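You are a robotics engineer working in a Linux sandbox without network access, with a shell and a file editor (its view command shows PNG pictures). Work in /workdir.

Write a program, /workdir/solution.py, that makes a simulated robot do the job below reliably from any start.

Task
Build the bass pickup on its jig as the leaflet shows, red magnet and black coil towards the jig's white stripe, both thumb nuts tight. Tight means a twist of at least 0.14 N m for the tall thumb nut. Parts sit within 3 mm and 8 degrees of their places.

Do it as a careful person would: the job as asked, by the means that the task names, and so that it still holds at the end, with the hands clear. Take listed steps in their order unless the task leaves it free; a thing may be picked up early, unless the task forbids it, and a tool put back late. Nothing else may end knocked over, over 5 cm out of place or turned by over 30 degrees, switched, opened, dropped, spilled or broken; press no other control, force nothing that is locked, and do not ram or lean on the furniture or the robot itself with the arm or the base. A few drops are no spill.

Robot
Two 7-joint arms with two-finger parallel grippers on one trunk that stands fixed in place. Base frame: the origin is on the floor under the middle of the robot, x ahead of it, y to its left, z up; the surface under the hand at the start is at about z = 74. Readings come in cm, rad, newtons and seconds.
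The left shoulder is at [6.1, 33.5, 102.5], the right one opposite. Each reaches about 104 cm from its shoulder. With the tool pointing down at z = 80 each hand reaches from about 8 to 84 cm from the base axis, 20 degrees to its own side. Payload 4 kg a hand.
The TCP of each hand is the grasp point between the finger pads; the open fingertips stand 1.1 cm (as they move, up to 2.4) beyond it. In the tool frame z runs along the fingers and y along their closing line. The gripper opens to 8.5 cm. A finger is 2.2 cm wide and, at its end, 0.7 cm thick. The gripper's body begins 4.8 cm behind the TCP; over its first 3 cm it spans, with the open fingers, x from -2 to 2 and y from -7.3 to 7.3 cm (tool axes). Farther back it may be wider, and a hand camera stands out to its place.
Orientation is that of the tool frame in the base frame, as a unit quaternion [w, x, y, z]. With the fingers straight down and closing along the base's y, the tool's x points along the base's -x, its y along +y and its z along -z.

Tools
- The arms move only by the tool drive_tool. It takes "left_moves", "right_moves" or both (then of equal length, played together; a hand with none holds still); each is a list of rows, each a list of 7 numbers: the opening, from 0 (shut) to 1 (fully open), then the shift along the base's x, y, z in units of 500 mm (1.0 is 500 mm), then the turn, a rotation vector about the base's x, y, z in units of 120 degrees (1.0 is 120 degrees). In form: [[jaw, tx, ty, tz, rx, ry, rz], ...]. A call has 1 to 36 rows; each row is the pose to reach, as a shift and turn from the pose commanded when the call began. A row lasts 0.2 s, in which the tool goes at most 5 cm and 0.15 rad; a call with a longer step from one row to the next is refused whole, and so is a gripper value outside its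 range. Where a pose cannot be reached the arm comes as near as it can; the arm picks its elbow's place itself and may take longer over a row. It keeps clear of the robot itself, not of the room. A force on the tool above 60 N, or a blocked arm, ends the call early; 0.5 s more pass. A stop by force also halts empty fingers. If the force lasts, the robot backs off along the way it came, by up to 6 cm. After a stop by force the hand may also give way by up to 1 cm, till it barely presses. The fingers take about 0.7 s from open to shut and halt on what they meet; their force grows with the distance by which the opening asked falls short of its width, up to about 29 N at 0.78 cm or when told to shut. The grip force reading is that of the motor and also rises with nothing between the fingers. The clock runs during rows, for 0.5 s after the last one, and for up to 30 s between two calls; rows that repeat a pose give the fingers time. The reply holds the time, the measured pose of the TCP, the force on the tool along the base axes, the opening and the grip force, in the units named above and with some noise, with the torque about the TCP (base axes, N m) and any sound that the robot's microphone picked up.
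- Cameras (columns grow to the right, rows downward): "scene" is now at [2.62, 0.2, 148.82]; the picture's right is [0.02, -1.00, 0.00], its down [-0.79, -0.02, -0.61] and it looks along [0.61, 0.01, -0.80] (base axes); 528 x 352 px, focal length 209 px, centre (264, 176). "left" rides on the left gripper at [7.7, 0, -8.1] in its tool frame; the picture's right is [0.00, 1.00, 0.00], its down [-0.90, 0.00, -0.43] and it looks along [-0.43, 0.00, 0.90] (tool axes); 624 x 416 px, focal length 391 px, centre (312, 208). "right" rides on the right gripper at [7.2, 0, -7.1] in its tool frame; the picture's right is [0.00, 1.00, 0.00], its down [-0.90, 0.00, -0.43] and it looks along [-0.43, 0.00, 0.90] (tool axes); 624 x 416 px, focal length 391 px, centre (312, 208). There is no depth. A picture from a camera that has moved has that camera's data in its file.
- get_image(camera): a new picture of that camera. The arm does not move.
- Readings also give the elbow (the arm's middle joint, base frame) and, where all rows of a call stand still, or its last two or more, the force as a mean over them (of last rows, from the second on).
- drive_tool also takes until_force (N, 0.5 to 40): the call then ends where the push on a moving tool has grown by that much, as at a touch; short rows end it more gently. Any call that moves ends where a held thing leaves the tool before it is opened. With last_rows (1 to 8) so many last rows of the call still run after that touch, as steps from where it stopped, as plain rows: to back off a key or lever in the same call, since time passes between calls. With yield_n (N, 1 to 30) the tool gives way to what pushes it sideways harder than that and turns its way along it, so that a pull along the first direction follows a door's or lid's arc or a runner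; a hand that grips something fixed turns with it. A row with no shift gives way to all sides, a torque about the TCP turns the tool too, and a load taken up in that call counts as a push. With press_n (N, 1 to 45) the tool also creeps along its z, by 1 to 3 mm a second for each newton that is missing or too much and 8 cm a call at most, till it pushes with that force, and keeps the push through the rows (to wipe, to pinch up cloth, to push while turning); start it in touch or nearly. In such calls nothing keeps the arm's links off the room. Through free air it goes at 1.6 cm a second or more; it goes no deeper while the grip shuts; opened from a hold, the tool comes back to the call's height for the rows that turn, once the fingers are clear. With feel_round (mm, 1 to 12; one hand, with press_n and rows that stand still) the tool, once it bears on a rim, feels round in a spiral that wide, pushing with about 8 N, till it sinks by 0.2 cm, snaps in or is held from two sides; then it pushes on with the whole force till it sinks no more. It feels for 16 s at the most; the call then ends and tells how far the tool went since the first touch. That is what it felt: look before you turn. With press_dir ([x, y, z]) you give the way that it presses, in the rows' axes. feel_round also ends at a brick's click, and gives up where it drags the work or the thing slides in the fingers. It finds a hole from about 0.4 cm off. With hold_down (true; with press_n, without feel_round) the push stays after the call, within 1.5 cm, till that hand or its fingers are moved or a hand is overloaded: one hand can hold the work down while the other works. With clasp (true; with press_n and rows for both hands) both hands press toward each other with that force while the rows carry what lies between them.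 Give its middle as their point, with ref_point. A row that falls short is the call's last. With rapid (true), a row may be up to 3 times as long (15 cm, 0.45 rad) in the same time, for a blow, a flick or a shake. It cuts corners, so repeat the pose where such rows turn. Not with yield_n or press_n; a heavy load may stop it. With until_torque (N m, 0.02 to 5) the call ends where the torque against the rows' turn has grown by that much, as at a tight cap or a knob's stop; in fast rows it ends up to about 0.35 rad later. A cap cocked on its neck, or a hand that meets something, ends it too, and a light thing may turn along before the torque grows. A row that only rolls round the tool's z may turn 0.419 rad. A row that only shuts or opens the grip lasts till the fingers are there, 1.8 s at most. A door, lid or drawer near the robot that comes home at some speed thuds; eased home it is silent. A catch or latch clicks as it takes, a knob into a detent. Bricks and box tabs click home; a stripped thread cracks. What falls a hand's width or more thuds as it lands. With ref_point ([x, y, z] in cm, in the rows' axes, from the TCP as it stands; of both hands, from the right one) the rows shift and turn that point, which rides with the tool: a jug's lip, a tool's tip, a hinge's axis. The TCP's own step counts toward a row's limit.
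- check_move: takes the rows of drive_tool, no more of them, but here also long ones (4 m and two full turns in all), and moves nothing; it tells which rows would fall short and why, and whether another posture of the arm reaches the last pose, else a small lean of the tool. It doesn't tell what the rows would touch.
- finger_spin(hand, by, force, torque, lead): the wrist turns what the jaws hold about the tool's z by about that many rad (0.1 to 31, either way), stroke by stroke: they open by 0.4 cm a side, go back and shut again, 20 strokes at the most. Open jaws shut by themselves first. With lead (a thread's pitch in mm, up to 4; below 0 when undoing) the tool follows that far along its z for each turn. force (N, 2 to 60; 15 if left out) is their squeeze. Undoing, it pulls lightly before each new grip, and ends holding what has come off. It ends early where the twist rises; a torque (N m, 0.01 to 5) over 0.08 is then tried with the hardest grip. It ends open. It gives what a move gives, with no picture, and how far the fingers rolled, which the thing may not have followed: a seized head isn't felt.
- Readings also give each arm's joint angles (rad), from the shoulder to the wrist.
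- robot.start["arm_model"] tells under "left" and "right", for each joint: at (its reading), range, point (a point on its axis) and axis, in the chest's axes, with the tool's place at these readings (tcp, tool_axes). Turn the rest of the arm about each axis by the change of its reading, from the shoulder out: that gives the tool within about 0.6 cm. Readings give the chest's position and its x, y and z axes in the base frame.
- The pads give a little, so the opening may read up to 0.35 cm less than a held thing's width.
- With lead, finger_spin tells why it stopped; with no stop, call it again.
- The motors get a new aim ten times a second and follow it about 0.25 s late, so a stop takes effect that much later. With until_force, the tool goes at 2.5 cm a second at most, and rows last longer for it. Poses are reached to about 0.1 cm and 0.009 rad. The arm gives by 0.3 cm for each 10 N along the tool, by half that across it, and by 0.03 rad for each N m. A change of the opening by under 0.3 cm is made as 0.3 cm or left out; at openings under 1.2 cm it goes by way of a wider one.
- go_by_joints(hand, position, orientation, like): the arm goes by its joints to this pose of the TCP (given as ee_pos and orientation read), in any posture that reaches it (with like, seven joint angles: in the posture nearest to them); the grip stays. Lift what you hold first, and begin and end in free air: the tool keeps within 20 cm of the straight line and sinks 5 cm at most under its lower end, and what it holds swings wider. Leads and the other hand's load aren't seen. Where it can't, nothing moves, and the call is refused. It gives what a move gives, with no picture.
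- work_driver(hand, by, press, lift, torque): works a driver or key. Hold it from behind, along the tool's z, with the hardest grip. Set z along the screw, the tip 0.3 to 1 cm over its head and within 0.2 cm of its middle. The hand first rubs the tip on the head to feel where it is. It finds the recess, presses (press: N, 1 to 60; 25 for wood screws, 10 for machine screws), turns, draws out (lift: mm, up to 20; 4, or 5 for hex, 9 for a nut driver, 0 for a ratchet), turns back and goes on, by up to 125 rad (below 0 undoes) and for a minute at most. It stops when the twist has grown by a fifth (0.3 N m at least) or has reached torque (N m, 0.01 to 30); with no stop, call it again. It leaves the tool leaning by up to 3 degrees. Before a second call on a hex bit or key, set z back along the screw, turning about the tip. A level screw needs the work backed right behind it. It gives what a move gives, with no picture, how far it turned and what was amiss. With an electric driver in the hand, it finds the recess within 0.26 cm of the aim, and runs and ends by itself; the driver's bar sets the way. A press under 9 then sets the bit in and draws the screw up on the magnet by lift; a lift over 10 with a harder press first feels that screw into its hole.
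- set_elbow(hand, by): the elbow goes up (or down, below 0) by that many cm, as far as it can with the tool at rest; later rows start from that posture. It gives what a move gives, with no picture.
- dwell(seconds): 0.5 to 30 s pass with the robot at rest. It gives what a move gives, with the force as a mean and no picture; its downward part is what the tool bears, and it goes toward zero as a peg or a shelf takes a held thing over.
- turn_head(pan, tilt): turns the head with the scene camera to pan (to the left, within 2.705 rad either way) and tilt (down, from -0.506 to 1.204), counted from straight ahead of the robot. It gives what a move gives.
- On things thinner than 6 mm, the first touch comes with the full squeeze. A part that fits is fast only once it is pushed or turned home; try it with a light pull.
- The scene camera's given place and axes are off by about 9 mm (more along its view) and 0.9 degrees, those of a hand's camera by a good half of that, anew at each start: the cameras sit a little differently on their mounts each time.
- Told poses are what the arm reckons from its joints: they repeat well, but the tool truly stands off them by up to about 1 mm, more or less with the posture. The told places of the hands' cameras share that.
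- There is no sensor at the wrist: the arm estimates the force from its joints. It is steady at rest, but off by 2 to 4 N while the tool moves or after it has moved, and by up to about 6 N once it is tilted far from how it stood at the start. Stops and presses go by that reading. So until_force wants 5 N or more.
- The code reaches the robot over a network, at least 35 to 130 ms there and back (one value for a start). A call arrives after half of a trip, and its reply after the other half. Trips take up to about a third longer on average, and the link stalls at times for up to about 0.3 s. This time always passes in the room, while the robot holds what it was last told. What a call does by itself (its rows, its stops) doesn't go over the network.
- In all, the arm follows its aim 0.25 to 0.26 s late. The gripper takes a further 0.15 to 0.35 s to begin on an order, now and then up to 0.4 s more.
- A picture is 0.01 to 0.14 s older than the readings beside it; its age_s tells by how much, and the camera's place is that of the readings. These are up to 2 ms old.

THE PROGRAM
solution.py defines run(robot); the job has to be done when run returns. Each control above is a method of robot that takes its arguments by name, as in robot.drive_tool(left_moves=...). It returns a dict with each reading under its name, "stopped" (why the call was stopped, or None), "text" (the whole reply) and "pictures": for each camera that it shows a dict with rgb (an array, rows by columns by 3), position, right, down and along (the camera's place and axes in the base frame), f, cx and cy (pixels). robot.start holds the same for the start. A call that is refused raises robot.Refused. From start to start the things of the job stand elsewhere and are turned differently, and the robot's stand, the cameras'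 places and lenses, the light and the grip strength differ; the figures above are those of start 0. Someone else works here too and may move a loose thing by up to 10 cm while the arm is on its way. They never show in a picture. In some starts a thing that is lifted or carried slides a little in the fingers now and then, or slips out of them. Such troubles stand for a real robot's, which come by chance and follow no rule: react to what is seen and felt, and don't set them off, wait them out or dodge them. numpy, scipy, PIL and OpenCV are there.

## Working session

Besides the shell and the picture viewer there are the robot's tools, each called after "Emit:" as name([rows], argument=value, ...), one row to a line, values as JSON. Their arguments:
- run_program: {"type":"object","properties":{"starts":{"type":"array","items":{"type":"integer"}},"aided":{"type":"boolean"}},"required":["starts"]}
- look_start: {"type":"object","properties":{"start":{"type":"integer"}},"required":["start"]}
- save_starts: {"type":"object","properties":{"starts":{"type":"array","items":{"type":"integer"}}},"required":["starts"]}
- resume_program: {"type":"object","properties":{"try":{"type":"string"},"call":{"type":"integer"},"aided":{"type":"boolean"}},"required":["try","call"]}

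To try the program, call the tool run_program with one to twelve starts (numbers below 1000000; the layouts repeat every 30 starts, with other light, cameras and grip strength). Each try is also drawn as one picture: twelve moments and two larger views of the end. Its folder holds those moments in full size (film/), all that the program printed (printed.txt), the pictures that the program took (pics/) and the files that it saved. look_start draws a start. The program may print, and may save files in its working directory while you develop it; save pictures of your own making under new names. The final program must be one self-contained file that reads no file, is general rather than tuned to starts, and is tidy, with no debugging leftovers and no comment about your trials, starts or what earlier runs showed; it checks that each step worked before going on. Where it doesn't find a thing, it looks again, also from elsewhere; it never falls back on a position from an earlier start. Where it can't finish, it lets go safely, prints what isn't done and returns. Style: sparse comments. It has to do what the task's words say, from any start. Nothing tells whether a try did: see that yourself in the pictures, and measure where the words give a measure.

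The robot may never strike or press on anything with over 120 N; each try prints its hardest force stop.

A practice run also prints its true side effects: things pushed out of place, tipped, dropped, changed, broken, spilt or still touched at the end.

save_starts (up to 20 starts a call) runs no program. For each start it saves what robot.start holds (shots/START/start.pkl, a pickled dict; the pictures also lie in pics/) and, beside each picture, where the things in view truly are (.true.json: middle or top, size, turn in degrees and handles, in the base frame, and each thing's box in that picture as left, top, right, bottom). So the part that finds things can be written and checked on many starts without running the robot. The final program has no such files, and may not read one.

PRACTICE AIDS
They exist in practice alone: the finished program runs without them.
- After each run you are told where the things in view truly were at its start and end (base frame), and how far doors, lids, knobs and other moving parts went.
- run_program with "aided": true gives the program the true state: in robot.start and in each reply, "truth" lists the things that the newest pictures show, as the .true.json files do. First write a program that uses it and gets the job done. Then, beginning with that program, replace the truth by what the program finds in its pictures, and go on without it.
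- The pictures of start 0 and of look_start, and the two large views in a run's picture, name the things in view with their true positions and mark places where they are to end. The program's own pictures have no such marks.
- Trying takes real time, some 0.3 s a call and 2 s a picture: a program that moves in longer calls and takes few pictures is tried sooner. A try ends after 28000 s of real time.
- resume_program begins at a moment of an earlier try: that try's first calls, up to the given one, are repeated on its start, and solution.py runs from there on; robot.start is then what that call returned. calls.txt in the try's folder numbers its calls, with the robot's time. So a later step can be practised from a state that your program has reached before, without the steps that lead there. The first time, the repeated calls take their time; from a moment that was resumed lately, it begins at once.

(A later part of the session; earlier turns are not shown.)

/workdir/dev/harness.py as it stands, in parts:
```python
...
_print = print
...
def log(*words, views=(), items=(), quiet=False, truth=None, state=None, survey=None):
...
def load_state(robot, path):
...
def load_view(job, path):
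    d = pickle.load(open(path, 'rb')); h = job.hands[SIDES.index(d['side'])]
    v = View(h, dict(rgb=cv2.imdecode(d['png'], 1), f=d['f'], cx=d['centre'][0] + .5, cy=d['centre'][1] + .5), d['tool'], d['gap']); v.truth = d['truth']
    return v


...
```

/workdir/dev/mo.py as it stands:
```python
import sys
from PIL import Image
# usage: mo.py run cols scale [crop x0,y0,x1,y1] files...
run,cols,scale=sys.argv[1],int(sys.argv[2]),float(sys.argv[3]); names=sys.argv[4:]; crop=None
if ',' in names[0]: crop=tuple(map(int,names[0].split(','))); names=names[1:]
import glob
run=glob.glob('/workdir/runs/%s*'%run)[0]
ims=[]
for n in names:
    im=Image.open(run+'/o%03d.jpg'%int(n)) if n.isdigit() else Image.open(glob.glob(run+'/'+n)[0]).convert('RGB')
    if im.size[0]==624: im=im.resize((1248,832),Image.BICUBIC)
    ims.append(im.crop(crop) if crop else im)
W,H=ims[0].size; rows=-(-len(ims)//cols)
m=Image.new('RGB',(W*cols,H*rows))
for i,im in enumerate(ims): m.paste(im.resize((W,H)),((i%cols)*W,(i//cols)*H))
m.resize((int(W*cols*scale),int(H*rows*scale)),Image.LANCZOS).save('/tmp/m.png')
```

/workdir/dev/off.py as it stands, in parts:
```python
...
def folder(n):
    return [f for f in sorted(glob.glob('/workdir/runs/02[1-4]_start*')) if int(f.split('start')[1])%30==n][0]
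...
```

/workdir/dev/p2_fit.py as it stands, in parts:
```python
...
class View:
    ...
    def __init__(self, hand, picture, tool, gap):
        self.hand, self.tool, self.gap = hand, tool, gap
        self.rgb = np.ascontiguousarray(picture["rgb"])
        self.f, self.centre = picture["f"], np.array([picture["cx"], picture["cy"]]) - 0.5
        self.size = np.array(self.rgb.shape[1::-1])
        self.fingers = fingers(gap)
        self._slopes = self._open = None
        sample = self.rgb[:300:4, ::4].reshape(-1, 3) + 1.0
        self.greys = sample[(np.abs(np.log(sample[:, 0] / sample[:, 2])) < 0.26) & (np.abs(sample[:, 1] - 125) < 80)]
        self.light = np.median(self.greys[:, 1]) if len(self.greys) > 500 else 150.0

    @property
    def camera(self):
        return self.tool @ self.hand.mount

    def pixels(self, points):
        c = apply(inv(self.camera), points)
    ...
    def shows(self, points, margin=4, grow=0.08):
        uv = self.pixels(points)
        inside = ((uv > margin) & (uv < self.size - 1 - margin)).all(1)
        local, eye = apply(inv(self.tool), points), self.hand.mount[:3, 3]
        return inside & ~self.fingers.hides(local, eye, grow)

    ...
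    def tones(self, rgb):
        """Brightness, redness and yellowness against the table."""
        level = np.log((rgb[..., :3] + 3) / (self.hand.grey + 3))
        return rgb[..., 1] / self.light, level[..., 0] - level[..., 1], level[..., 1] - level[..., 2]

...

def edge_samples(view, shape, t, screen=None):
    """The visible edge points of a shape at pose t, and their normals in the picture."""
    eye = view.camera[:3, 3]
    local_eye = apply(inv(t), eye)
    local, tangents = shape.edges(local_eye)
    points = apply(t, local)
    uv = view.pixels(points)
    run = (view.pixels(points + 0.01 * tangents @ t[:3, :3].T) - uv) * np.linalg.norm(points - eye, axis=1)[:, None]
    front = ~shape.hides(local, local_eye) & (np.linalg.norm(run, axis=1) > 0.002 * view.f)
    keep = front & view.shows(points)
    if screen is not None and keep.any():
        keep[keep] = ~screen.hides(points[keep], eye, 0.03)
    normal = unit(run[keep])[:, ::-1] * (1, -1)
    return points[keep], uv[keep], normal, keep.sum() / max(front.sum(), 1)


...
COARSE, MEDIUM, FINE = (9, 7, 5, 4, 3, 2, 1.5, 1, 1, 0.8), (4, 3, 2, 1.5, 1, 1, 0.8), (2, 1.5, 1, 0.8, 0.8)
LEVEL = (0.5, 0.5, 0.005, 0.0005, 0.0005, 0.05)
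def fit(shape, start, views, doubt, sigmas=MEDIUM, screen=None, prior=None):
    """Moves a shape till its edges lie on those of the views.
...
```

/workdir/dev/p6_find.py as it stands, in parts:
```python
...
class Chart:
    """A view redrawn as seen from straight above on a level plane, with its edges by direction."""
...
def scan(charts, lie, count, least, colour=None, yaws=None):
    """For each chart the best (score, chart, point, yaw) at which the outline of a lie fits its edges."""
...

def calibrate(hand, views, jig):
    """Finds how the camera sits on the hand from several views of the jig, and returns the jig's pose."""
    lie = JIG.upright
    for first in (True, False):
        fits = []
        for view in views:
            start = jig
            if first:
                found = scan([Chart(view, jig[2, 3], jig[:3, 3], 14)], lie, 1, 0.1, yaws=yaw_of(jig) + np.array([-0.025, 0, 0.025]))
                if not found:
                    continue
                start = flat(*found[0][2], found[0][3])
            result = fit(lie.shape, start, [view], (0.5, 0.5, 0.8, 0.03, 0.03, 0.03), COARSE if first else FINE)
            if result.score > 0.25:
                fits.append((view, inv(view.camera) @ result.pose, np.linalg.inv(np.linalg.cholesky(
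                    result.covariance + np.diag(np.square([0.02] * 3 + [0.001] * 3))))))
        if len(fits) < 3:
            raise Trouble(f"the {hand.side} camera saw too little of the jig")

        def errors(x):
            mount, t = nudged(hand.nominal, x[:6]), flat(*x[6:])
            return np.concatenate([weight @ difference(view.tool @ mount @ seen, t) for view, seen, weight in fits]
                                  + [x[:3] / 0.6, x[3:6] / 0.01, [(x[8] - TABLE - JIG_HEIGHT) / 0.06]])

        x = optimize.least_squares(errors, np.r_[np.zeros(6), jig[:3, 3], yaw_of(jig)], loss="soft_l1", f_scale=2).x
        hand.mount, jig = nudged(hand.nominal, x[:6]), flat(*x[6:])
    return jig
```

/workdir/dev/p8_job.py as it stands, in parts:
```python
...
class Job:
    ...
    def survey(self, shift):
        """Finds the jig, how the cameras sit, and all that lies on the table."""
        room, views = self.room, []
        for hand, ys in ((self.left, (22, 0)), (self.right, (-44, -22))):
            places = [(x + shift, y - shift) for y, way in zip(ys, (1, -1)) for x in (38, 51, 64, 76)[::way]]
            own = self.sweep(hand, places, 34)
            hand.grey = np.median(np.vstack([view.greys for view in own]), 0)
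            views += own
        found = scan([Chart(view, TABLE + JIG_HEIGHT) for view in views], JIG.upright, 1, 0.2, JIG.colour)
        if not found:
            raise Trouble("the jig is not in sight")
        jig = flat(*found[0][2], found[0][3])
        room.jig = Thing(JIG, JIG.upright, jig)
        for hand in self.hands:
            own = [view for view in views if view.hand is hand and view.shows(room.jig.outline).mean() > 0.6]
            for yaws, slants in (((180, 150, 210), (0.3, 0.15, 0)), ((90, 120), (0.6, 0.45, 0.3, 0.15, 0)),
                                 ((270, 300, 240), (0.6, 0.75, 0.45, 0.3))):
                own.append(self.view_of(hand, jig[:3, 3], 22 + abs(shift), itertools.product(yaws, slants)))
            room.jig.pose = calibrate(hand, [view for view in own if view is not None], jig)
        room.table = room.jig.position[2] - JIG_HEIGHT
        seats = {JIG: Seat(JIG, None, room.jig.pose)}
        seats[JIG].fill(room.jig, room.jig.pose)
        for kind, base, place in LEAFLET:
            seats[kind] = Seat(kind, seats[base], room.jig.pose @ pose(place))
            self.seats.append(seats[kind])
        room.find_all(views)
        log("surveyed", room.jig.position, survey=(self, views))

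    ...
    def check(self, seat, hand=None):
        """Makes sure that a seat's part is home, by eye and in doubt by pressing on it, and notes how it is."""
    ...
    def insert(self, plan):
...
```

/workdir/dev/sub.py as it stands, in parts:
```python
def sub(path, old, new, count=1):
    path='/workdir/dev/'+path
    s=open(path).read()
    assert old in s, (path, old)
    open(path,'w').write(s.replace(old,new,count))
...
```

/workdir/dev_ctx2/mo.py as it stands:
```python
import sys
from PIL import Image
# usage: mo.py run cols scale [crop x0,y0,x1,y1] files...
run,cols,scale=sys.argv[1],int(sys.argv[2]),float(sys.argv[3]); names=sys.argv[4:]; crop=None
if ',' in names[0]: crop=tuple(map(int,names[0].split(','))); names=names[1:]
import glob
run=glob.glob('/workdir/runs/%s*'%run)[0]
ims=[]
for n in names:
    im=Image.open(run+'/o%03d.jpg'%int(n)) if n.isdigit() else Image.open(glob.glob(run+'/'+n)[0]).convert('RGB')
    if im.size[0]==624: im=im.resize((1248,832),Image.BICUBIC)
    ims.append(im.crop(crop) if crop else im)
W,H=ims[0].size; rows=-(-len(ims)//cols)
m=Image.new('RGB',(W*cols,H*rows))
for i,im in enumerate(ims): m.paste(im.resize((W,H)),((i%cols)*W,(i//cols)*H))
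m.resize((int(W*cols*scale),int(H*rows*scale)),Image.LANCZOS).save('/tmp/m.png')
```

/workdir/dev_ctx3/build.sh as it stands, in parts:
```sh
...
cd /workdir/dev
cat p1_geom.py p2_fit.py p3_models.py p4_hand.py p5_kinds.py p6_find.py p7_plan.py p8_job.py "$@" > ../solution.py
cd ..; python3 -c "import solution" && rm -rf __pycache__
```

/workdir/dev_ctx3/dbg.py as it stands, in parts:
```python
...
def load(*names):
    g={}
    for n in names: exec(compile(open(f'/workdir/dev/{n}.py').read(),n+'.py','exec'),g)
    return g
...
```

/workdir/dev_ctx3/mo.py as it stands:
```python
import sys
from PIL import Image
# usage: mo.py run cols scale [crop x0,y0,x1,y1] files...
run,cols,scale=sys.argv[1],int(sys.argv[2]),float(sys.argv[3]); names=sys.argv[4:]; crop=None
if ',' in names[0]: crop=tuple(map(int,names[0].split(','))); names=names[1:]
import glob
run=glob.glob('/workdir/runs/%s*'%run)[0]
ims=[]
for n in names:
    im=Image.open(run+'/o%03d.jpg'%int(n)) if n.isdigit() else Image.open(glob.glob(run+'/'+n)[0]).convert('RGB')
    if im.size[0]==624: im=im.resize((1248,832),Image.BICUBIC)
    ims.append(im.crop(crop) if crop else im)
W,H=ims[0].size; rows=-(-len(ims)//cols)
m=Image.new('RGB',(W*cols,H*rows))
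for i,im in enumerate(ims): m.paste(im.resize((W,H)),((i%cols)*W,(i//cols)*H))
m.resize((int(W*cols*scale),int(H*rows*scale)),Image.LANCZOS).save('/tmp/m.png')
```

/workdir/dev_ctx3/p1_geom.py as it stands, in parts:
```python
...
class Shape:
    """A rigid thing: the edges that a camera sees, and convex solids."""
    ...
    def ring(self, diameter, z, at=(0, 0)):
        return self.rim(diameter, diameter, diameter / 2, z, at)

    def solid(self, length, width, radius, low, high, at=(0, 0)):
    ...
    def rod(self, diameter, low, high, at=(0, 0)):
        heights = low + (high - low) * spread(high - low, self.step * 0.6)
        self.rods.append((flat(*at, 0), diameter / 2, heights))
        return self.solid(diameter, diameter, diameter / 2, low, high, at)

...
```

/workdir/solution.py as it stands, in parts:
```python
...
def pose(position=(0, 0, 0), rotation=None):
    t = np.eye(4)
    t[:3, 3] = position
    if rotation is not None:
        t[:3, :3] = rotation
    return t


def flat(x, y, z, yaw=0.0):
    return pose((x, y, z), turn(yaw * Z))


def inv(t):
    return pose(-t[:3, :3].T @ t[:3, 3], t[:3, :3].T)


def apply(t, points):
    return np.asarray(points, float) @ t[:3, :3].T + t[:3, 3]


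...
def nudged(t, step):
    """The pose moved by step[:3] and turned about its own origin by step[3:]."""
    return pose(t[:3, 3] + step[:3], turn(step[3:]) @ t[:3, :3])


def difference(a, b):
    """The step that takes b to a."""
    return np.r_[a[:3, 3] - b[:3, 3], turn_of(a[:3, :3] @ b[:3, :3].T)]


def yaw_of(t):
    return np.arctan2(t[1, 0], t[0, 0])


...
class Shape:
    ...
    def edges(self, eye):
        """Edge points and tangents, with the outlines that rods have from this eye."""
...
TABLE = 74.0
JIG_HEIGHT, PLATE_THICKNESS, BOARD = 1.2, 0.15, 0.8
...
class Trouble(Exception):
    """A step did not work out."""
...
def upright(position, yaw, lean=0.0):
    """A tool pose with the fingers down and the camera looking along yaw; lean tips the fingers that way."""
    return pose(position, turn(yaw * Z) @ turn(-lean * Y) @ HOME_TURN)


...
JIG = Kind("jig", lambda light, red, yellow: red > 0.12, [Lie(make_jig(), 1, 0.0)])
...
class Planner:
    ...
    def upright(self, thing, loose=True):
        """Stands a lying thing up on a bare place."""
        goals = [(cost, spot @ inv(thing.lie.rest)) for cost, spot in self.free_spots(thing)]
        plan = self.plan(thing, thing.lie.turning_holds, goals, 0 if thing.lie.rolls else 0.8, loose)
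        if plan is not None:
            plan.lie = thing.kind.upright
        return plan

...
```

```bash
cd /workdir; cp -r dev dev_ctx4
cat > /tmp/e1.py <<'E'
import sys; sys.path.insert(0,'/workdir/dev')
from sub import *
sub('p2_fit.py','''        self._slopes = self._open = None
        sample = self.rgb[:300:4, ::4].reshape(-1, 3) + 1.0
        self.greys = sample[(np.abs(np.log(sample[:, 0] / sample[:, 2])) < 0.26) & (np.abs(sample[:, 1] - 125) < 80)]
        self.light = np.median(self.greys[:, 1]) if len(self.greys) > 500 else 150.0
''','''        self._slopes = self._open = None
        sample = cv2.blur(self.rgb, (4, 4))[:300:4, ::4].reshape(-1, 3) + 3.0
        self.sample = sample[np.abs(sample[:, 1] - 130) < 80]

    @functools.cached_property
    def light(self):
        """The brightness of the table."""
        greys = self.sample[np.abs(np.diff(np.log(self.sample / self.hand.grey))).max(1) < 0.09]
        return np.median(greys[:, 1]) if len(greys) > 500 else self.hand.grey[1]
''')
sub('p2_fit.py','''        level = np.log((rgb[..., :3] + 3) / (self.hand.grey + 3))
''','''        level = np.log((rgb[..., :3] + 3) / self.hand.grey)
        level = np.where(rgb[..., :3] > 248, level.max(-1, keepdims=True), level)
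''')
sub('p2_fit.py','''def edge_samples(''','''def table_colour(views):
    """The commonest colour in the views."""
    sample = np.vstack([view.sample for view in views])
    hue = np.diff(np.log(sample))
    counts, *bins = np.histogram2d(*hue.T, bins=60, range=[(-0.6, 0.6)] * 2)
    peak = np.unravel_index(ndimage.gaussian_filter(counts, 1.5).argmax(), counts.shape)
    return np.median(sample[np.abs(hue - [edges[k] + 0.01 for edges, k in zip(bins, peak)]).max(1) < 0.06], 0)


def edge_samples(''')
sub('p8_job.py','hand.grey = np.median(np.vstack([view.greys for view in own]), 0)','hand.grey = table_colour(own)')
s=open('/workdir/dev/p6_find.py').read()
i=s.index('def calibrate(')
s=s[:i]+'''def spot_jig(charts, count, yaws=None):
    """The best fit of the jig to the view of any one of the charts, or None."""
    fits = [fit(JIG.upright.shape, flat(*point, yaw) @ twin, [chart.view], (0.5, 0.5, 0.8, 0.03, 0.03, 0.03), COARSE)
            for _, chart, point, yaw in scan(charts, JIG.upright, 2, 0.1, JIG.colour, yaws)[:count]
            for twin in (np.eye(4), flat(0, 0, 0, np.pi))[:2 if yaws is None else 1]]
    return max(fits, key=lambda result: result.score * min(1.0, result.seen / 0.7), default=None)


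def calibrate(hand, views, jig):
    """Finds how the camera sits on the hand from several views of the jig, and returns the jig's pose."""
    shape, hand.mount = JIG.upright.shape, hand.nominal
    for sigmas in (None, MEDIUM, FINE):
        if sigmas is None:
            results = [spot_jig([Chart(view, jig[2, 3] + rise, jig[:3, 3], 14) for rise in (-1, 0, 1)], 4,
                                yaw_of(jig) + np.array([-0.025, 0, 0.025])) for view in views]
        else:
            results = [fit(shape, jig, [view], (0.5, 0.5, 0.8, 0.03, 0.03, 0.03), sigmas) for view in views]
        least = max([0.35] + [0.72 * result.score for result in results if result])
        fits = [(view, inv(view.camera) @ result.pose, np.linalg.inv(np.linalg.cholesky(
            result.covariance + np.diag(np.square([0.02] * 3 + [0.001] * 3)))))
            for view, result in zip(views, results) if result and result.score > least]
        log("calibrating", hand.side, [result.score for result in results if result])
        if len(fits) < 3:
            raise Trouble(f"the {hand.side} camera saw too little of the jig")

        def errors(x):
            mount, t = nudged(hand.nominal, x[:6]), flat(*x[6:])
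            return np.concatenate([weight @ difference(view.tool @ mount @ seen, t) for view, seen, weight in fits]
                                  + [x[:3] / 0.6, x[3:6] / 0.01, [(x[8] - TABLE - JIG_HEIGHT) / 0.06]])

        x = optimize.least_squares(errors, np.r_[np.zeros(6), jig[:3, 3], yaw_of(jig)], loss="soft_l1", f_scale=2).x
        hand.mount, jig = nudged(hand.nominal, x[:6]), flat(*x[6:])
    together = fit(shape, jig, views, LEVEL, ()).score
    log("calibrated", together, x[:6], x[6:])
    if together < 0.38:
        raise Trouble(f"the {hand.side} camera's views of the jig do not agree")
    return jig
'''
open('/workdir/dev/p6_find.py','w').write(s)
sub('p8_job.py','''        found = scan([Chart(view, TABLE + JIG_HEIGHT) for view in views], JIG.upright, 1, 0.2, JIG.colour)
        if not found:
            raise Trouble("the jig is not in sight")
        jig = flat(*found[0][2], found[0][3])
''','''        found = spot_jig([Chart(view, TABLE + JIG_HEIGHT) for view in views], 10)
        if found is None or found.score < 0.4:
            raise Trouble("the jig is not in sight")
        jig = flat(*found.pose[:2, 3], TABLE + JIG_HEIGHT, yaw_of(found.pose))
''')
E
cat dev/sub.py; python3 /tmp/e1.py; dev/build.sh harness.py
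cat > /tmp/a.py <<'E'
import sys; sys.path.insert(0,'/workdir/dev')
from off import *
import solution
def first(f): return min(int(os.path.basename(p)[:-4]) for p in glob.glob(f+'/states/*'))
for f in [folder(int(a)) if a.isdigit() else '/workdir/runs/'+a for a in sys.argv[1:]]:
    c0=first(f); job=load_state(None,f+'/states/%d.pkl'%c0); old=[h.mount for h in job.hands]; og=[h.grey for h in job.hands]
    cs=sorted(int(os.path.basename(p)[:-4]) for p in glob.glob(f+'/views/*')); cs=[c for c in cs if c<=c0]
    V=[load_view(job,f+'/views/%d.pkl'%c) for c in cs]
    n=len(pickle.load(open(f+'/survey2.pkl','rb'))['views']); views=V[:n]
    for h in job.hands: h.mount=h.nominal.copy(); h.grey=table_colour([v for v in views if v.hand is h])
    t0=time.time()
    fo=spot_jig([Chart(view, TABLE + JIG_HEIGHT) for view in views], 10)
    jig=flat(*fo.pose[:2,3],TABLE+JIG_HEIGHT,yaw_of(fo.pose))
    L=[]
    solution.log=lambda *w,**k: L.append(w)
    out='%s jig %.2f y%.0f'%(f[-7:],fo.score,np.degrees(yaw_of(jig)))
    for h,o,g in zip(job.hands,old,og):
        own=[v for v in views if v.hand is h and v.shows(apply(jig,JIG.upright.outline)).mean()>.6]+[v for v in V[n:] if v.hand is h]
        try: calibrate(h,own,jig)
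        except Trouble as e: out+=' FAIL '+str(e)
        out+=' | g%s min0 %.2f tog %.2f dm %.2f'%((np.log(h.grey/g)-np.log(h.grey/g)[1])[[0,2]].round(2),min(L[-4][2]),L[-1][1],np.linalg.norm(h.mount[:3,3]-o[:3,3]))
    solution._print(out,'t%.0f'%(time.time()-t0),flush=True)
E
(OMP_NUM_THREADS=1 timeout 550 python3 /tmp/a.py 025_start20 025_start0 025_start1 025_start8 $(seq 0 12) > /tmp/o1 2>&1 & OMP_NUM_THREADS=1 timeout 550 python3 /tmp/a.py $(seq 13 29) > /tmp/o2 2>&1; wait); cat /tmp/o1 /tmp/o2
```

```text
def sub(path, old, new, count=1):
    path='/workdir/dev/'+path
    s=open(path).read()
    assert old in s, (path, old)
    open(path,'w').write(s.replace(old,new,count))
def between(path, first, last, new):
    """replace from the start of `first` up to (not including) `last`"""
    path='/workdir/dev/'+path
    s=open(path).read()
    a=s.index(first); b=s.index(last,a) if last else len(s)
    open(path,'w').write(s[:a]+new+s[b:])
start20 jig 0.80 y-90 | g[0.01 0.  ] min0 0.63 tog 0.66 dm 0.57 | g[-0.19  0.19] min0 0.26 tog 0.65 dm 0.00 t11
_start0 jig 0.78 y-91 | g[0. 0.] min0 0.68 tog 0.70 dm 0.00 | g[-0.  0.] min0 0.73 tog 0.74 dm 0.12 t13
_start1 jig 0.79 y-90 | g[0. 0.] min0 0.73 tog 0.71 dm 0.00 | g[0.   0.01] min0 0.70 tog 0.70 dm 0.00 t12
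_start8 jig 0.77 y-90 | g[0. 0.] min0 0.70 tog 0.70 dm 0.00 | g[0.   0.01] min0 0.63 tog 0.66 dm 0.00 t9
start30 jig 0.81 y-90 | g[0. 0.] min0 0.73 tog 0.74 dm 0.01 | g[-0.  0.] min0 0.72 tog 0.72 dm 0.00 t9
start31 jig 0.82 y-90 | g[0. 0.] min0 0.66 tog 0.69 dm 0.00 | g[0. 0.] min0 0.71 tog 0.73 dm 0.00 t10
_start2 jig 0.79 y-90 | g[-0.01 -0.  ] min0 0.64 tog 0.69 dm 0.00 | g[0.01 0.01] min0 0.35 tog 0.71 dm 0.00 t13
_start3 jig 0.74 y-90 | g[0.   0.01] min0 0.63 tog 0.67 dm 0.00 | g[0.01 0.01] min0 0.62 tog 0.68 dm 0.00 t12
start34 jig 0.74 y-90 | g[0.   0.01] min0 0.60 tog 0.66 dm 0.00 | g[0.01 0.  ] min0 0.70 tog 0.70 dm 0.00 t12
_start5 jig 0.82 y-89 | g[0.01 0.  ] min0 0.72 tog 0.70 dm 0.00 | g[0. 0.] min0 0.67 tog 0.72 dm 0.00 t10
start36 jig 0.75 y-90 | g[0.   0.01] min0 0.66 tog 0.70 dm 0.00 | g[-0.01  0.  ] min0 0.67 tog 0.70 dm 0.00 t13
_start7 jig 0.78 y-90 | g[0. 0.] min0 0.69 tog 0.71 dm 0.00 | g[0. 0.] min0 0.72 tog 0.74 dm 0.00 t10
start38 jig 0.74 y-90 | g[0.01 0.01] min0 0.66 tog 0.68 dm 0.00 | g[0.01 0.01] min0 0.69 tog 0.70 dm 0.00 t9
start39 jig 0.73 y-89 | g[-0.01 -0.01] min0 0.63 tog 0.68 dm 0.00 | g[-0.01 -0.01] min0 0.65 tog 0.68 dm 0.00 t11
start40 jig 0.75 y-90 | g[0. 0.] min0 0.69 tog 0.70 dm 0.00 | g[-0.01  0.  ] min0 0.70 tog 0.71 dm 0.00 t11
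start41 jig 0.79 y-90 | g[0. 0.] min0 0.42 tog 0.71 dm 0.00 | g[0. 0.] min0 0.67 tog 0.68 dm 0.00 t11
start42 jig 0.74 y-90 | g[ 0. -0.] min0 0.68 tog 0.69 dm 0.00 | g[0. 0.] min0 0.64 tog 0.69 dm 0.00 t11
start43 jig 0.81 y-90 | g[0. 0.] min0 0.71 tog 0.73 dm 0.00 | g[-0.  0.] min0 0.30 tog 0.68 dm 0.00 t11
start44 jig 0.72 y-90 | g[0. 0.] min0 0.62 tog 0.66 dm 0.00 | g[0. 0.] min0 0.60 tog 0.64 dm 0.00 t12
start45 jig 0.72 y-90 | g[-0.01 -0.01] min0 0.65 tog 0.69 dm 0.00 | g[-0.01  0.  ] min0 0.63 tog 0.65 dm 0.00 t12
start46 jig 0.78 y-90 | g[ 0.   -0.01] min0 0.71 tog 0.71 dm 0.00 | g[0. 0.] min0 0.69 tog 0.70 dm 0.00 t11
start47 jig 0.73 y-90 | g[-0.01  0.  ] min0 0.65 tog 0.69 dm 0.00 | g[-0.01 -0.  ] min0 0.66 tog 0.70 dm 0.00 t8
start48 jig 0.80 y-90 | g[0. 0.] min0 0.70 tog 0.70 dm 0.00 | g[-0.01  0.  ] min0 0.73 tog 0.74 dm 0.00 t11
start49 jig 0.82 y-90 | g[-0.01 -0.  ] min0 0.70 tog 0.69 dm 0.00 | g[ 0.   -0.01] min0 0.71 tog 0.72 dm 0.15 t13
start50 jig 0.84 y-90 | g[ 0.   -0.01] min0 0.58 tog 0.67 dm 0.00 | g[-0.   -0.01] min0 0.66 tog 0.68 dm 0.00 t13
start51 jig 0.79 y-90 | g[ 0.   -0.01] min0 0.74 tog 0.72 dm 0.00 | g[0.01 0.  ] min0 0.71 tog 0.73 dm 0.00 t13
start52 jig 0.76 y-90 | g[-0.01  0.  ] min0 0.65 tog 0.69 dm 0.00 | g[0. 0.] min0 0.67 tog 0.72 dm 0.00 t12
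start53 jig 0.65 y-90 | g[0.   0.01] min0 0.53 tog 0.57 dm 0.00 | g[0. 0.] min0 0.52 tog 0.56 dm 0.00 t9
start54 jig 0.75 y-89 | g[0.   0.01] min0 0.72 tog 0.66 dm 0.00 | g[0.   0.01] min0 0.35 tog 0.70 dm 0.00 t12
start55 jig 0.84 y-90 | g[0.01 0.  ] min0 0.64 tog 0.68 dm 0.00 | g[-0.   -0.01] min0 0.66 tog 0.72 dm 0.00 t12
start56 jig 0.79 y-90 | g[-0.01  0.  ] min0 0.70 tog 0.71 dm 0.00 | g[-0.01 -0.01] min0 0.66 tog 0.66 dm 0.00 t11
start57 jig 0.73 y-90 | g[-0.  0.] min0 0.65 tog 0.68 dm 0.00 | g[-0.01 -0.01] min0 0.64 tog 0.68 dm 0.01 t12
start58 jig 0.76 y-90 | g[0. 0.] min0 0.73 tog 0.73 dm 0.00 | g[-0.    0.01] min0 0.43 tog 0.67 dm 0.00 t11
start59 jig 0.75 y-90 | g[0.01 0.01] min0 0.68 tog 0.69 dm 0.00 | g[0.   0.01] min0 0.69 tog 0.71 dm 0.00 t12
```

```bash
cd /workdir; grep -vE "^c[0-9]+ (load|base|error|descen|gripped|sits|check|board )" runs/025_start8/log.txt | sed -n '/surveyed/,$p' | cut -c1-170 | head -120
```

```text
c56 surveyed [ 61.5  -11.    75.17] 
c56 PLAN base plate [61.55 14.26 75.52] seat right 0.07 0.00 0.38 2.18 0.00 
c60 inspect base plate [0.61] 0.60 [0.09 -0.06 -0.06|-0.000 0.001 0.000] []  T[[[61.60 14.30 77.10] -93.00 0]] <o001=c58> <o002=c60>
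c76 PLAN red magnet [69.37 -2.02 73.97] seat right 0.13 0.00 1.08 2.88 0.00 
c80 inspect red magnet [0.71] 0.66 [0.10 0.01 -0.01|-0.001 -0.001 -0.001] [0.71 0.43]  T[[[69.50 -1.90 74.50] 80.00 0]] <o008=c78> <o009=c80>
c86 gauged [1.07 1.07 1.07 1.07] 
c98 PLAN blue magnet [47.35 -5.06 73.95] seat right 0.20 0.00 1.08 2.88 0.11 
c102 inspect blue magnet [0.73] 0.73 [0.05 -0.03 0.03|-0.000 0.000 -0.001] [0.73 0.55]  T[[[47.40 -5.00 74.50] 4.00 0]] <o014=c100> <o015=c102>
c108 gauged [1.12 1.12 1.07 1.07] 
c120 PLAN black coil [ 75.41 -19.42  74.07] seat right 0.26 0.00 2.15 3.95 0.00 
c124 inspect black coil [0.78] 0.71 [0.07 -0.03 -0.09|-0.000 0.000 -0.000] []  T[[[75.50 -19.40 74.70] 169.00 0]] <o020=c122> <o021=c124>
c138 PLAN cream coil [ 39.12 -26.29  74.02] seat right 1.38 0.00 2.15 3.95 1.00 
c142 inspect cream coil [0.82] 0.84 [0.04 0.00 -0.03|-0.001 -0.000 -0.006] []  T[[[39.20 -26.30 74.70] 43.00 0]] <o026=c140> <o027=c142>
c156 PLAN pole piece [ 54.98 -19.23  73.98] seat right 0.07 0.00 0.94 2.74 0.00 
c160 inspect pole piece [0.55] 0.52 [0.05 0.03 -0.01|-0.000 -0.000 -0.000] []  T[[[55.10 -19.20 75.20] -91.00 0]] <o032=c158> <o033=c160>
c171 felt stopped in row 3 (right hand): it sank and bears again, or is held from two sides; the commanded pose is now the measured one -0.58 [0.1  0.4  0.   0.01 0.  ] 
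c178 PLAN pole piece [ 50.38 -17.45  73.96] seat right 0.07 0.00 0.94 2.74 0.00 
c182 inspect pole piece [0.49] 0.32 [0.03 0.05 0.01|-0.000 -0.000 0.000] []  T[[[50.40 -17.40 75.20] 88.00 0]] <o039=c180> <o040=c182>
the pole piece is not where it was seen; looking again
c189 candidate pole piece 0 0.63 0.56 [ 50.41 -17.44  73.96] 
c189 looked again [ 50.38 -17.45  74.97] [0 0 0 0 0 0 0 0]  <o041=c185> <o042=c187> <o043=c189>
c189 PLAN pole piece [ 50.41 -17.44  73.96] seat right 0.07 0.00 0.94 2.74 0.00 
c193 inspect pole piece [0.52] 0.34 [-0.00 0.01 0.01|-0.000 -0.000 0.000] []  T[[[50.40 -17.40 75.20] 88.00 0]] <o044=c191> <o045=c193>
c207 PLAN pole piece [ 66.31 -25.57  74.78] seat right 0.07 0.00 0.94 2.74 0.00 
c211 inspect pole piece [0.69] 0.73 [0.08 -0.04 -0.01|0.000 0.000 -0.000] []  T[[[66.40 -25.60 76.00] 130.00 0]] <o050=c209> <o051=c211>
c225 PLAN pole piece [ 65.05 -30.58  74.77] seat right 0.08 0.00 0.94 2.74 0.00 
c229 inspect pole piece [0.69] 0.71 [0.05 -0.02 0.00|0.000 0.000 -0.000] []  T[[[65.10 -30.60 76.00] -14.00 0]] <o056=c227> <o057=c229>
c243 PLAN pole piece [ 43.82 -14.08  73.96] seat right 0.47 0.00 0.94 2.74 0.40 
c247 inspect pole piece [0.40] 0.29 [-0.02 0.03 0.00|-0.000 -0.001 0.000] []  T[[[43.90 -14.10 75.20] -66.00 0]] <o062=c245> <o063=c247>
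the pole piece is not where it was seen; looking again
c254 candidate pole piece 0 0.63 0.56 [ 43.81 -14.09  73.96] 
c254 looked again [ 43.82 -14.08  74.97] [0 0 0 0 0 0 0 0]  <o064=c250> <o065=c252> <o066=c254>
c254 PLAN pole piece [ 43.81 -14.09  73.96] seat right 0.47 0.00 0.94 2.74 0.40 
c258 inspect pole piece [0.41] 0.31 [0.01 0.02 0.01|-0.000 -0.000 -0.000] []  T[[[43.90 -14.10 75.20] -66.00 0]] <o067=c256> <o068=c258>
the pole piece is not where it was seen; looking again
c265 candidate pole piece 0 0.63 0.68 [ 43.82 -14.11  73.96] 
c265 candidate pole piece 1 0.37 0.36 [ 57.9  -10.7   75.17] 
c265 looked again [ 43.81 -14.09  74.97] [0 0 0 0 0 0 0 0]  <o069=c261> <o070=c263> <o071=c265>
c265 PLAN pole piece [42.38 -9.96 73.95] seat right 0.47 0.00 0.94 2.74 0.40 
c269 inspect pole piece [0.50] 0.41 [0.03 0.06 0.02|0.000 -0.000 0.000] []  T[[[42.40 -9.90 75.20] 161.00 0]] <o072=c267> <o073=c269>
c285 PLAN pole piece [ 71.19 -46.95  73.96] seat right 0.47 0.00 0.94 2.74 0.40 
c289 inspect pole piece [0.58] 0.56 [0.02 -0.05 0.00|0.000 0.000 -0.000] []  T[[[71.20 -47.00 75.20] -101.00 0]] <o079=c287> <o080=c289>
c303 PLAN pole piece [ 72.78 -22.69  73.97] turn right 0.89 -48.00 0.94 2.74 0.00 
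c307 inspect pole piece [0.42 0.42 0.42] 0.39 [-0.05 -0.09 0.01|-0.000 0.000 0.005] []  T[[[73.00 -22.60 74.50] 178.00 90]] <o085=c305> <o086=c307>
c313 held  <o087=c313>
c315 set down False [-0.05 -0.03 -0.06|0.002 -0.001 -0.000] [2.80 0.80 3.80] 
c317 PLAN pole piece [ 50.   -14.    73.97] seat right 0.47 0.00 0.94 2.74 0.40 
c321 inspect pole piece [0.57] 0.46 [0.04 -0.07 0.00|0.000 -0.000 -0.000] []  T[[[50.10 -14.10 75.20] 96.00 180]] <o088=c319> <o089=c321>
c335 PLAN pole piece [ 57.9  -10.7   75.17] aside right 2.80 -10.00 2.40 4.20 0.00 
c339 inspect pole piece [0.42 0.48 0.33] 0.57 [0.11 -0.53 -0.49|0.042 -0.001 0.002] []  T[] <o094=c337> <o095=c339>
there is no way to take the pole piece; looking again
c346 candidate pole piece 0 0.59 0.68 [ 43.81 -14.09  73.97] 
c346 candidate pole piece 1 0.40 0.36 [58.32 -8.67 75.16] 
c346 looked again [ 58.01 -11.23  74.97] [0 0 0 0 0 0 0 0]  <o096=c342> <o097=c344> <o098=c346>
c346 PLAN pole piece [58.32 -8.67 75.16] slide right 1.87 15.00 0 0 0.00 
c350 inspect pole piece [0.21 0.21 0.22] 0.00 [0.03 0.79 0.01|0.000 -0.000 0.005] []  T[] <o099=c348> <o100=c350>
the pole piece is not where it was seen; looking again
c357 candidate pole piece 1 0.31 0.36 [60.09 -7.64 78.06] 
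c357 candidate pole piece 1 0.28 0.36 [ 60.38 -13.06  77.71] 
c357 candidate pole piece 1 0.28 0.36 [58.28 -6.65 75.18] 
c357 candidate pole piece 1 0.36 0.42 [58.31 -8.57 75.16] 
c357 candidate pole piece 1 0.36 0.42 [58.31 -8.56 75.17] 
c357 candidate pole piece 1 0.35 0.42 [58.31 -8.47 75.18] 
c357 candidate pole piece 1 0.33 0.42 [ 58.31 -10.75  75.17] 
c357 candidate pole piece 1 0.32 0.42 [ 58.31 -11.88  75.18] 
c357 candidate pole piece 0 0.32 0.38 [60.87 -8.81 77.71] 
c357 candidate pole piece 0 0.32 0.38 [60.87 -8.81 77.71] 
c357 candidate pole piece 0 0.32 0.38 [60.87 -8.81 77.71] 
c357 candidate pole piece 1 0.32 0.30 [60.41 -9.07 77.72] 
c357 looked again [58.32 -8.67 74.97] [0 0 0 0 0 0 0 0]  <o101=c353> <o102=c355> <o103=c357>
c357 PLAN pole piece [60.41 -9.07 77.72] slide left 1.91 -15.00 0 0 0.00 
c362 inspect pole piece [0.29 0.24 0.35] 0.39 [0.04 0.28 -0.63|0.010 -0.229 -0.035] []  T[[[60.40 -10.10 77.60] -10.00 0] [[60.40 -8.20 77.60] -146.00 0]] <o104=c360> <o1
there is no way to take the pole piece; looking again
c370 candidate pole piece 1 0.31 0.36 [ 58.15 -13.23  75.17] 
c370 candidate pole piece 0 0.57 0.62 [ 43.67 -14.08  73.96] 
c370 candidate pole piece 0 0.57 0.62 [ 43.67 -14.08  73.96] 
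c370 candidate pole piece 1 0.43 0.30 [ 42.57 -14.71  73.96] 
c370 looked again [60.45 -8.79 74.97] [0 0 0 0 0 0 0 0]  <o106=c365> <o107=c368> <o108=c370>
c370 PLAN pole piece [ 42.57 -14.71  73.96] turn left 1.00 -48.00 0.94 2.74 0.00 
c374 inspect pole piece [0.09 0.09 0.12] 0.07 [0.04 0.17 -0.01|-0.000 0.000 -0.085] []  T[] <o109=c372> <o110=c374>
the pole piece is not where it was seen; looking again
c381 candidate pole piece 0 0.71 0.68 [ 43.76 -14.05  73.95] 
c381 looked again [ 42.57 -14.71  74.97] [0 0 0 0 0 0 0 0]  <o111=c377> <o112=c379> <o113=c381>
c381 PLAN pole piece [ 43.76 -14.05  73.95] seat right 0.48 0.00 0.94 2.74 0.40 
c386 inspect pole piece [0.35] 0.23 [0.08 -0.01 0.01|-0.001 0.000 0.000] []  T[[[43.90 -14.10 75.20] -66.00 0]] <o114=c384> <o115=c386>
the pole piece is not where it was seen; looking again
c393 candidate pole piece 0 0.41 0.44 [59.49 -7.95 77.3 ] 
c393 candidate pole piece 1 0.38 0.48 [ 57.88 -10.74  75.17] 
c393 candidate pole piece 1 0.34 0.36 [61.79 -9.   77.69] 
c393 candidate pole piece 1 0.28 0.36 [ 57.76 -17.69  75.17] 
c393 candidate pole piece 1 0.28 0.36 [57.88 -5.81 75.17] 
c393 candidate pole piece 1 0.41 0.42 [58.24 -8.76 75.11] 
c393 candidate pole piece 0 0.41 0.38 [59.49 -7.95 77.3 ] 
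c393 looked again [ 43.76 -14.05  74.97] [0 0 0 0 0 0 0 0]  <o116=c389> <o117=c391> <o118=c393>
c393 PLAN pole piece [59.49 -7.95 77.3 ] seat right 0.76 0.00 0.94 2.74 0.40 
c397 inspect pole piece [0.52] 0.77 [0.80 -0.24 -0.84|-0.000 -0.000 0.000] []  T[[[60.40 -8.20 77.60] -146.00 0]] <o119=c395> <o120=c397>
there is no way to take the pole piece; looking again
c404 candidate pole piece 1 0.39 0.48 [58.34 -8.46 75.18] 
c404 candidate pole piece 1 0.36 0.36 [60.37 -9.07 78.38] 
c404 looked again [60.29 -8.19 74.97] [0 0 0 0 0 0 0 0]  <o121=c400> <o122=c402> <o123=c404>
c404 PLAN pole piece [60.37 -9.07 78.38] turn right 1.89 -48.00 0.94 1.94 0.00 
c408 inspect pole piece [0.26 0.28 0.27] 0.22 [-0.04 -0.31 0.75|-0.280 -0.011 -0.024] []  T[[[60.40 -10.10 77.60] -10.00 0] [[60.40 -8.20 77.60] -146.00 0]] <o124=c406> <
c408 PLAN pole piece [60.33 -9.38 79.13] turn right 0.69 -48.00 0.94 2.74 0.00 
c408 via clearing right False None [-6.03 -2.63 4.99|0.005 -0.335 3.103] 
c410 swing 
c415 inspect pole piece [0.33 0.35 0.33] 0.33 [-0.27 -0.82 1.38|0.099 -0.000 0.047] []  T[[[60.40 -10.10 77.60] -10.00 0] [[60.40 -8.20 77.60] -146.00 0]] <o126=c413> <o1
c415 PLAN pole piece [ 60.07 -10.2   80.52] turn right 0.71 -48.00 0.94 2.74 0.00 
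c419 inspect pole piece [0.29 0.14 0.14] 0.23 [-0.11 -0.40 0.42|0.010 0.002 -0.031] []  T[[[60.40 -10.10 77.60] -10.00 0]] <o128=c417> <o129=c419>
c419 PLAN pole piece [ 59.95 -10.61  80.94] turn right 0.71 -48.00 0.94 2.74 0.00 
c423 inspect pole piece [0.25 0.26 0.29] 0.22 [-0.08 -0.02 0.11|-0.009 -0.001 0.012] []  T[[[60.40 -10.10 77.60] -10.00 0]] <o130=c421> <o131=c423>
the pole piece is not where it was seen; looking again
c430 candidate pole piece 1 0.30 0.36 [ 58.21 -13.49  75.17] 
c430 candidate pole piece 1 0.28 0.36 [ 60.47 -10.83  78.71] 
c430 candidate pole piece 1 0.36 0.42 [ 58.03 -11.06  75.17] 
c430 candidate pole piece 1 0.36 0.42 [ 58.35 -11.69  75.17] 
c430 candidate pole piece 1 0.36 0.42 [ 58.35 -11.6   75.17] 
c430 candidate pole piece 1 0.35 0.42 [ 58.35 -11.65  75.17] 
c430 candidate pole piece 1 0.34 0.42 [58.35 -8.65 75.16] 
c430 candidate pole piece 1 0.34 0.42 [58.36 -8.65 75.16] 
c430 candidate pole piece 1 0.34 0.42 [ 58.34 -10.75  75.18] 
```

```bash
cd /workdir; python3 dev/mo.py 025_start8 4 0.9 424,232,824,832 62 63 114 115 39 40 85 86
```

```text
(no output)
```

View /tmp/m.png

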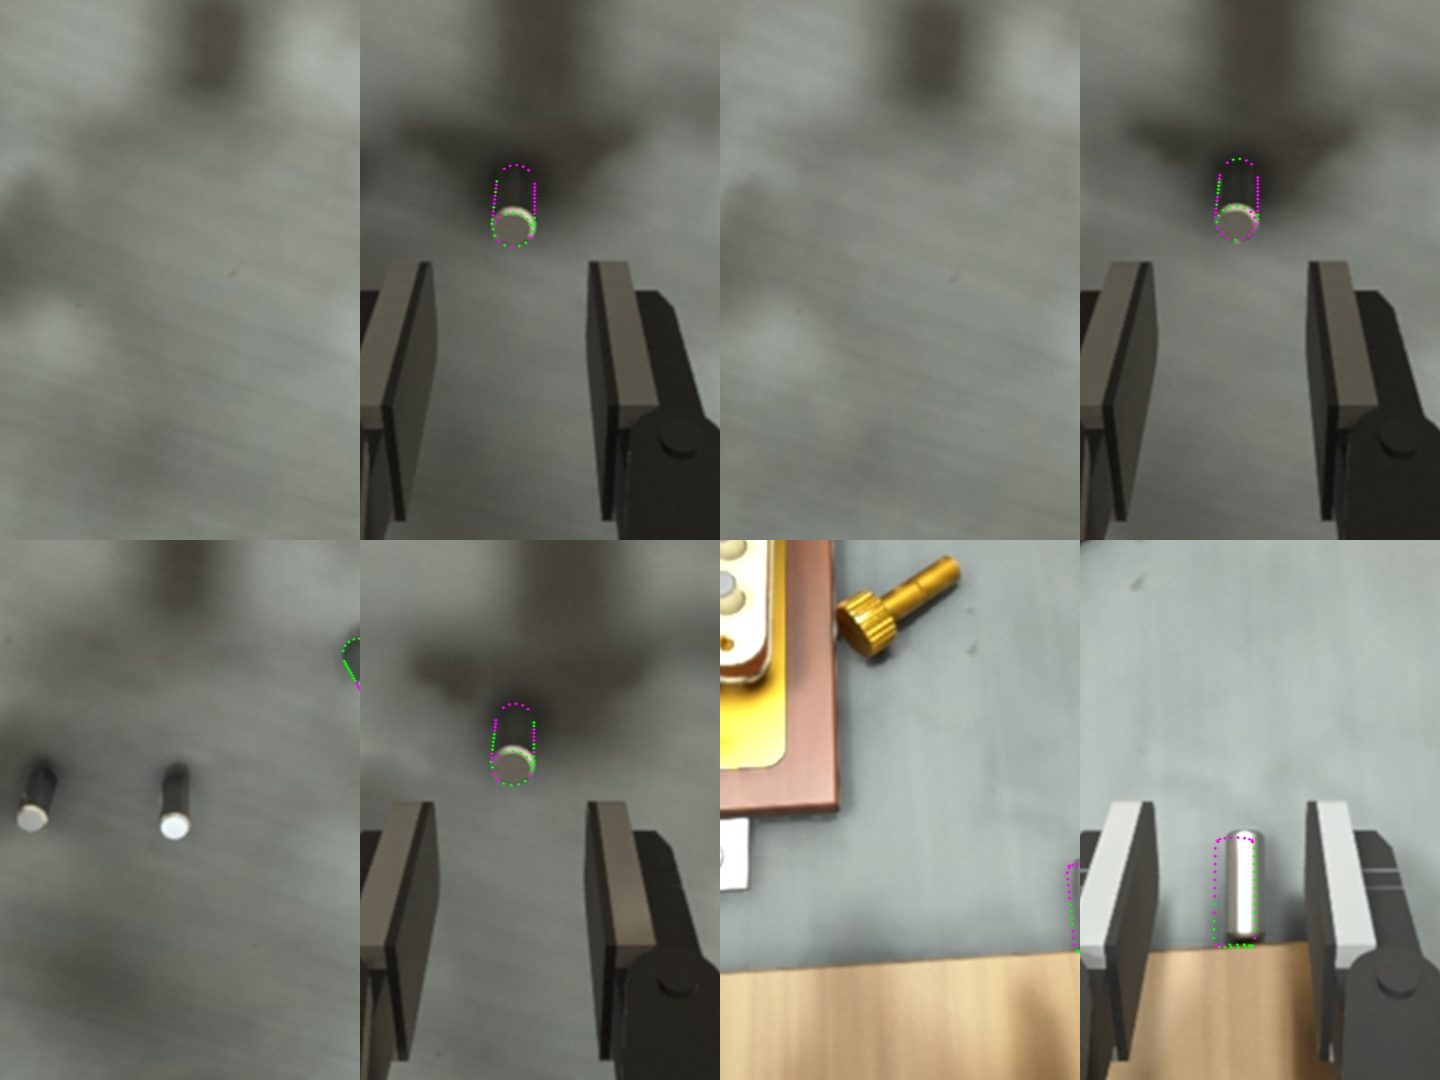

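```bash
cd /workdir; cat >> dev/off.py <<'E'
def first(f): return min(int(os.path.basename(p)[:-4]) for p in glob.glob(f+'/states/*'))
def calls(f,what='views'): return sorted(int(os.path.basename(p)[:-4]) for p in glob.glob(f+'/'+what+'/*'))
def state_at(f,c): return load_state(None,f+'/states/%d.pkl'%max([k for k in calls(f,'states') if k<=c] or [first(f)]))
E
cat > /tmp/a.py <<'E'
import sys; sys.path.insert(0,'/workdir/dev')
from off import *
import re
def P(d1,z1,d2=None,z2=None,db=.85):
    s=Shape().rod(0.94,0.08,2.32).solid(0.8,0.8,0.4,0,2.4).ring(d1,z1).ring(db,0)
    return s.ring(d2,z2) if d2 else s
M={'A':P(.85,2.4),'B':P(.78,2.4,.94,2.32),'C':P(.76,2.4,.94,2.31,.94),'D':P(.8,2.4,.95,2.33,.9),'E':P(.94,2.33,db=.9)}
R={k:[] for k in M}; F={k:[] for k in M}
for f in glob.glob('/workdir/runs/021_*')+glob.glob('/workdir/runs/025_*'):
    for l in open(f+'/log.txt'):
        m=re.match(r'c(\d+) inspect pole piece \[[\d.]+\] .*T\[\[\[([-\d. ]+)\] \S+ (0|180)\]\] .*=c(\d+)>.*=c(\d+)>',l)
        if not m: continue
        job=state_at(f,int(m[1])); p=np.array(m[2].split(),float)-1.2*Z
        if p[2]>76: continue
        vs=[load_view(job,f+'/views/%s.pkl'%c) for c in (m[4],m[5])]
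        for k,s in M.items():
            r=fit(s,pose(p+[.1,.1,0]),vs,(.3,.3,.03,.002,.002,.002),MEDIUM)
            R[k].append([r.score,fit(s,r.pose,vs[-1:],np.ones(6),()).score,*(r.pose[:3,3]-p)])
for k in M:
    a=np.array(R[k]); solution_print=__import__('solution')._print
    solution_print(k,len(a),'score',np.percentile(a[:,0],[0,10,50]),'last',np.percentile(a[:,1],[0,10,50]),'err',a[:,2:].mean(0),a[:,2:].std(0).round(3))
E
OMP_NUM_THREADS=1 timeout 550 python3 /tmp/a.py
```

```text
A 43 score [0.37 0.48 0.58] last [0.26 0.35 0.54] err [ 0.01 -0.02 -0.01] [0.05 0.04 0.01]
B 43 score [0.41 0.52 0.6 ] last [0.33 0.42 0.58] err [ 0.   -0.02 -0.01] [0.05 0.04 0.01]
C 43 score [0.41 0.5  0.58] last [0.33 0.41 0.57] err [-0.   -0.02 -0.  ] [0.05 0.04 0.01]
D 43 score [0.4  0.52 0.6 ] last [0.3  0.42 0.58] err [ 0.   -0.02 -0.01] [0.05 0.04 0.01]
E 43 score [0.41 0.49 0.58] last [0.32 0.4  0.58] err [ 0.   -0.02 -0.01] [0.05 0.04 0.01]
```

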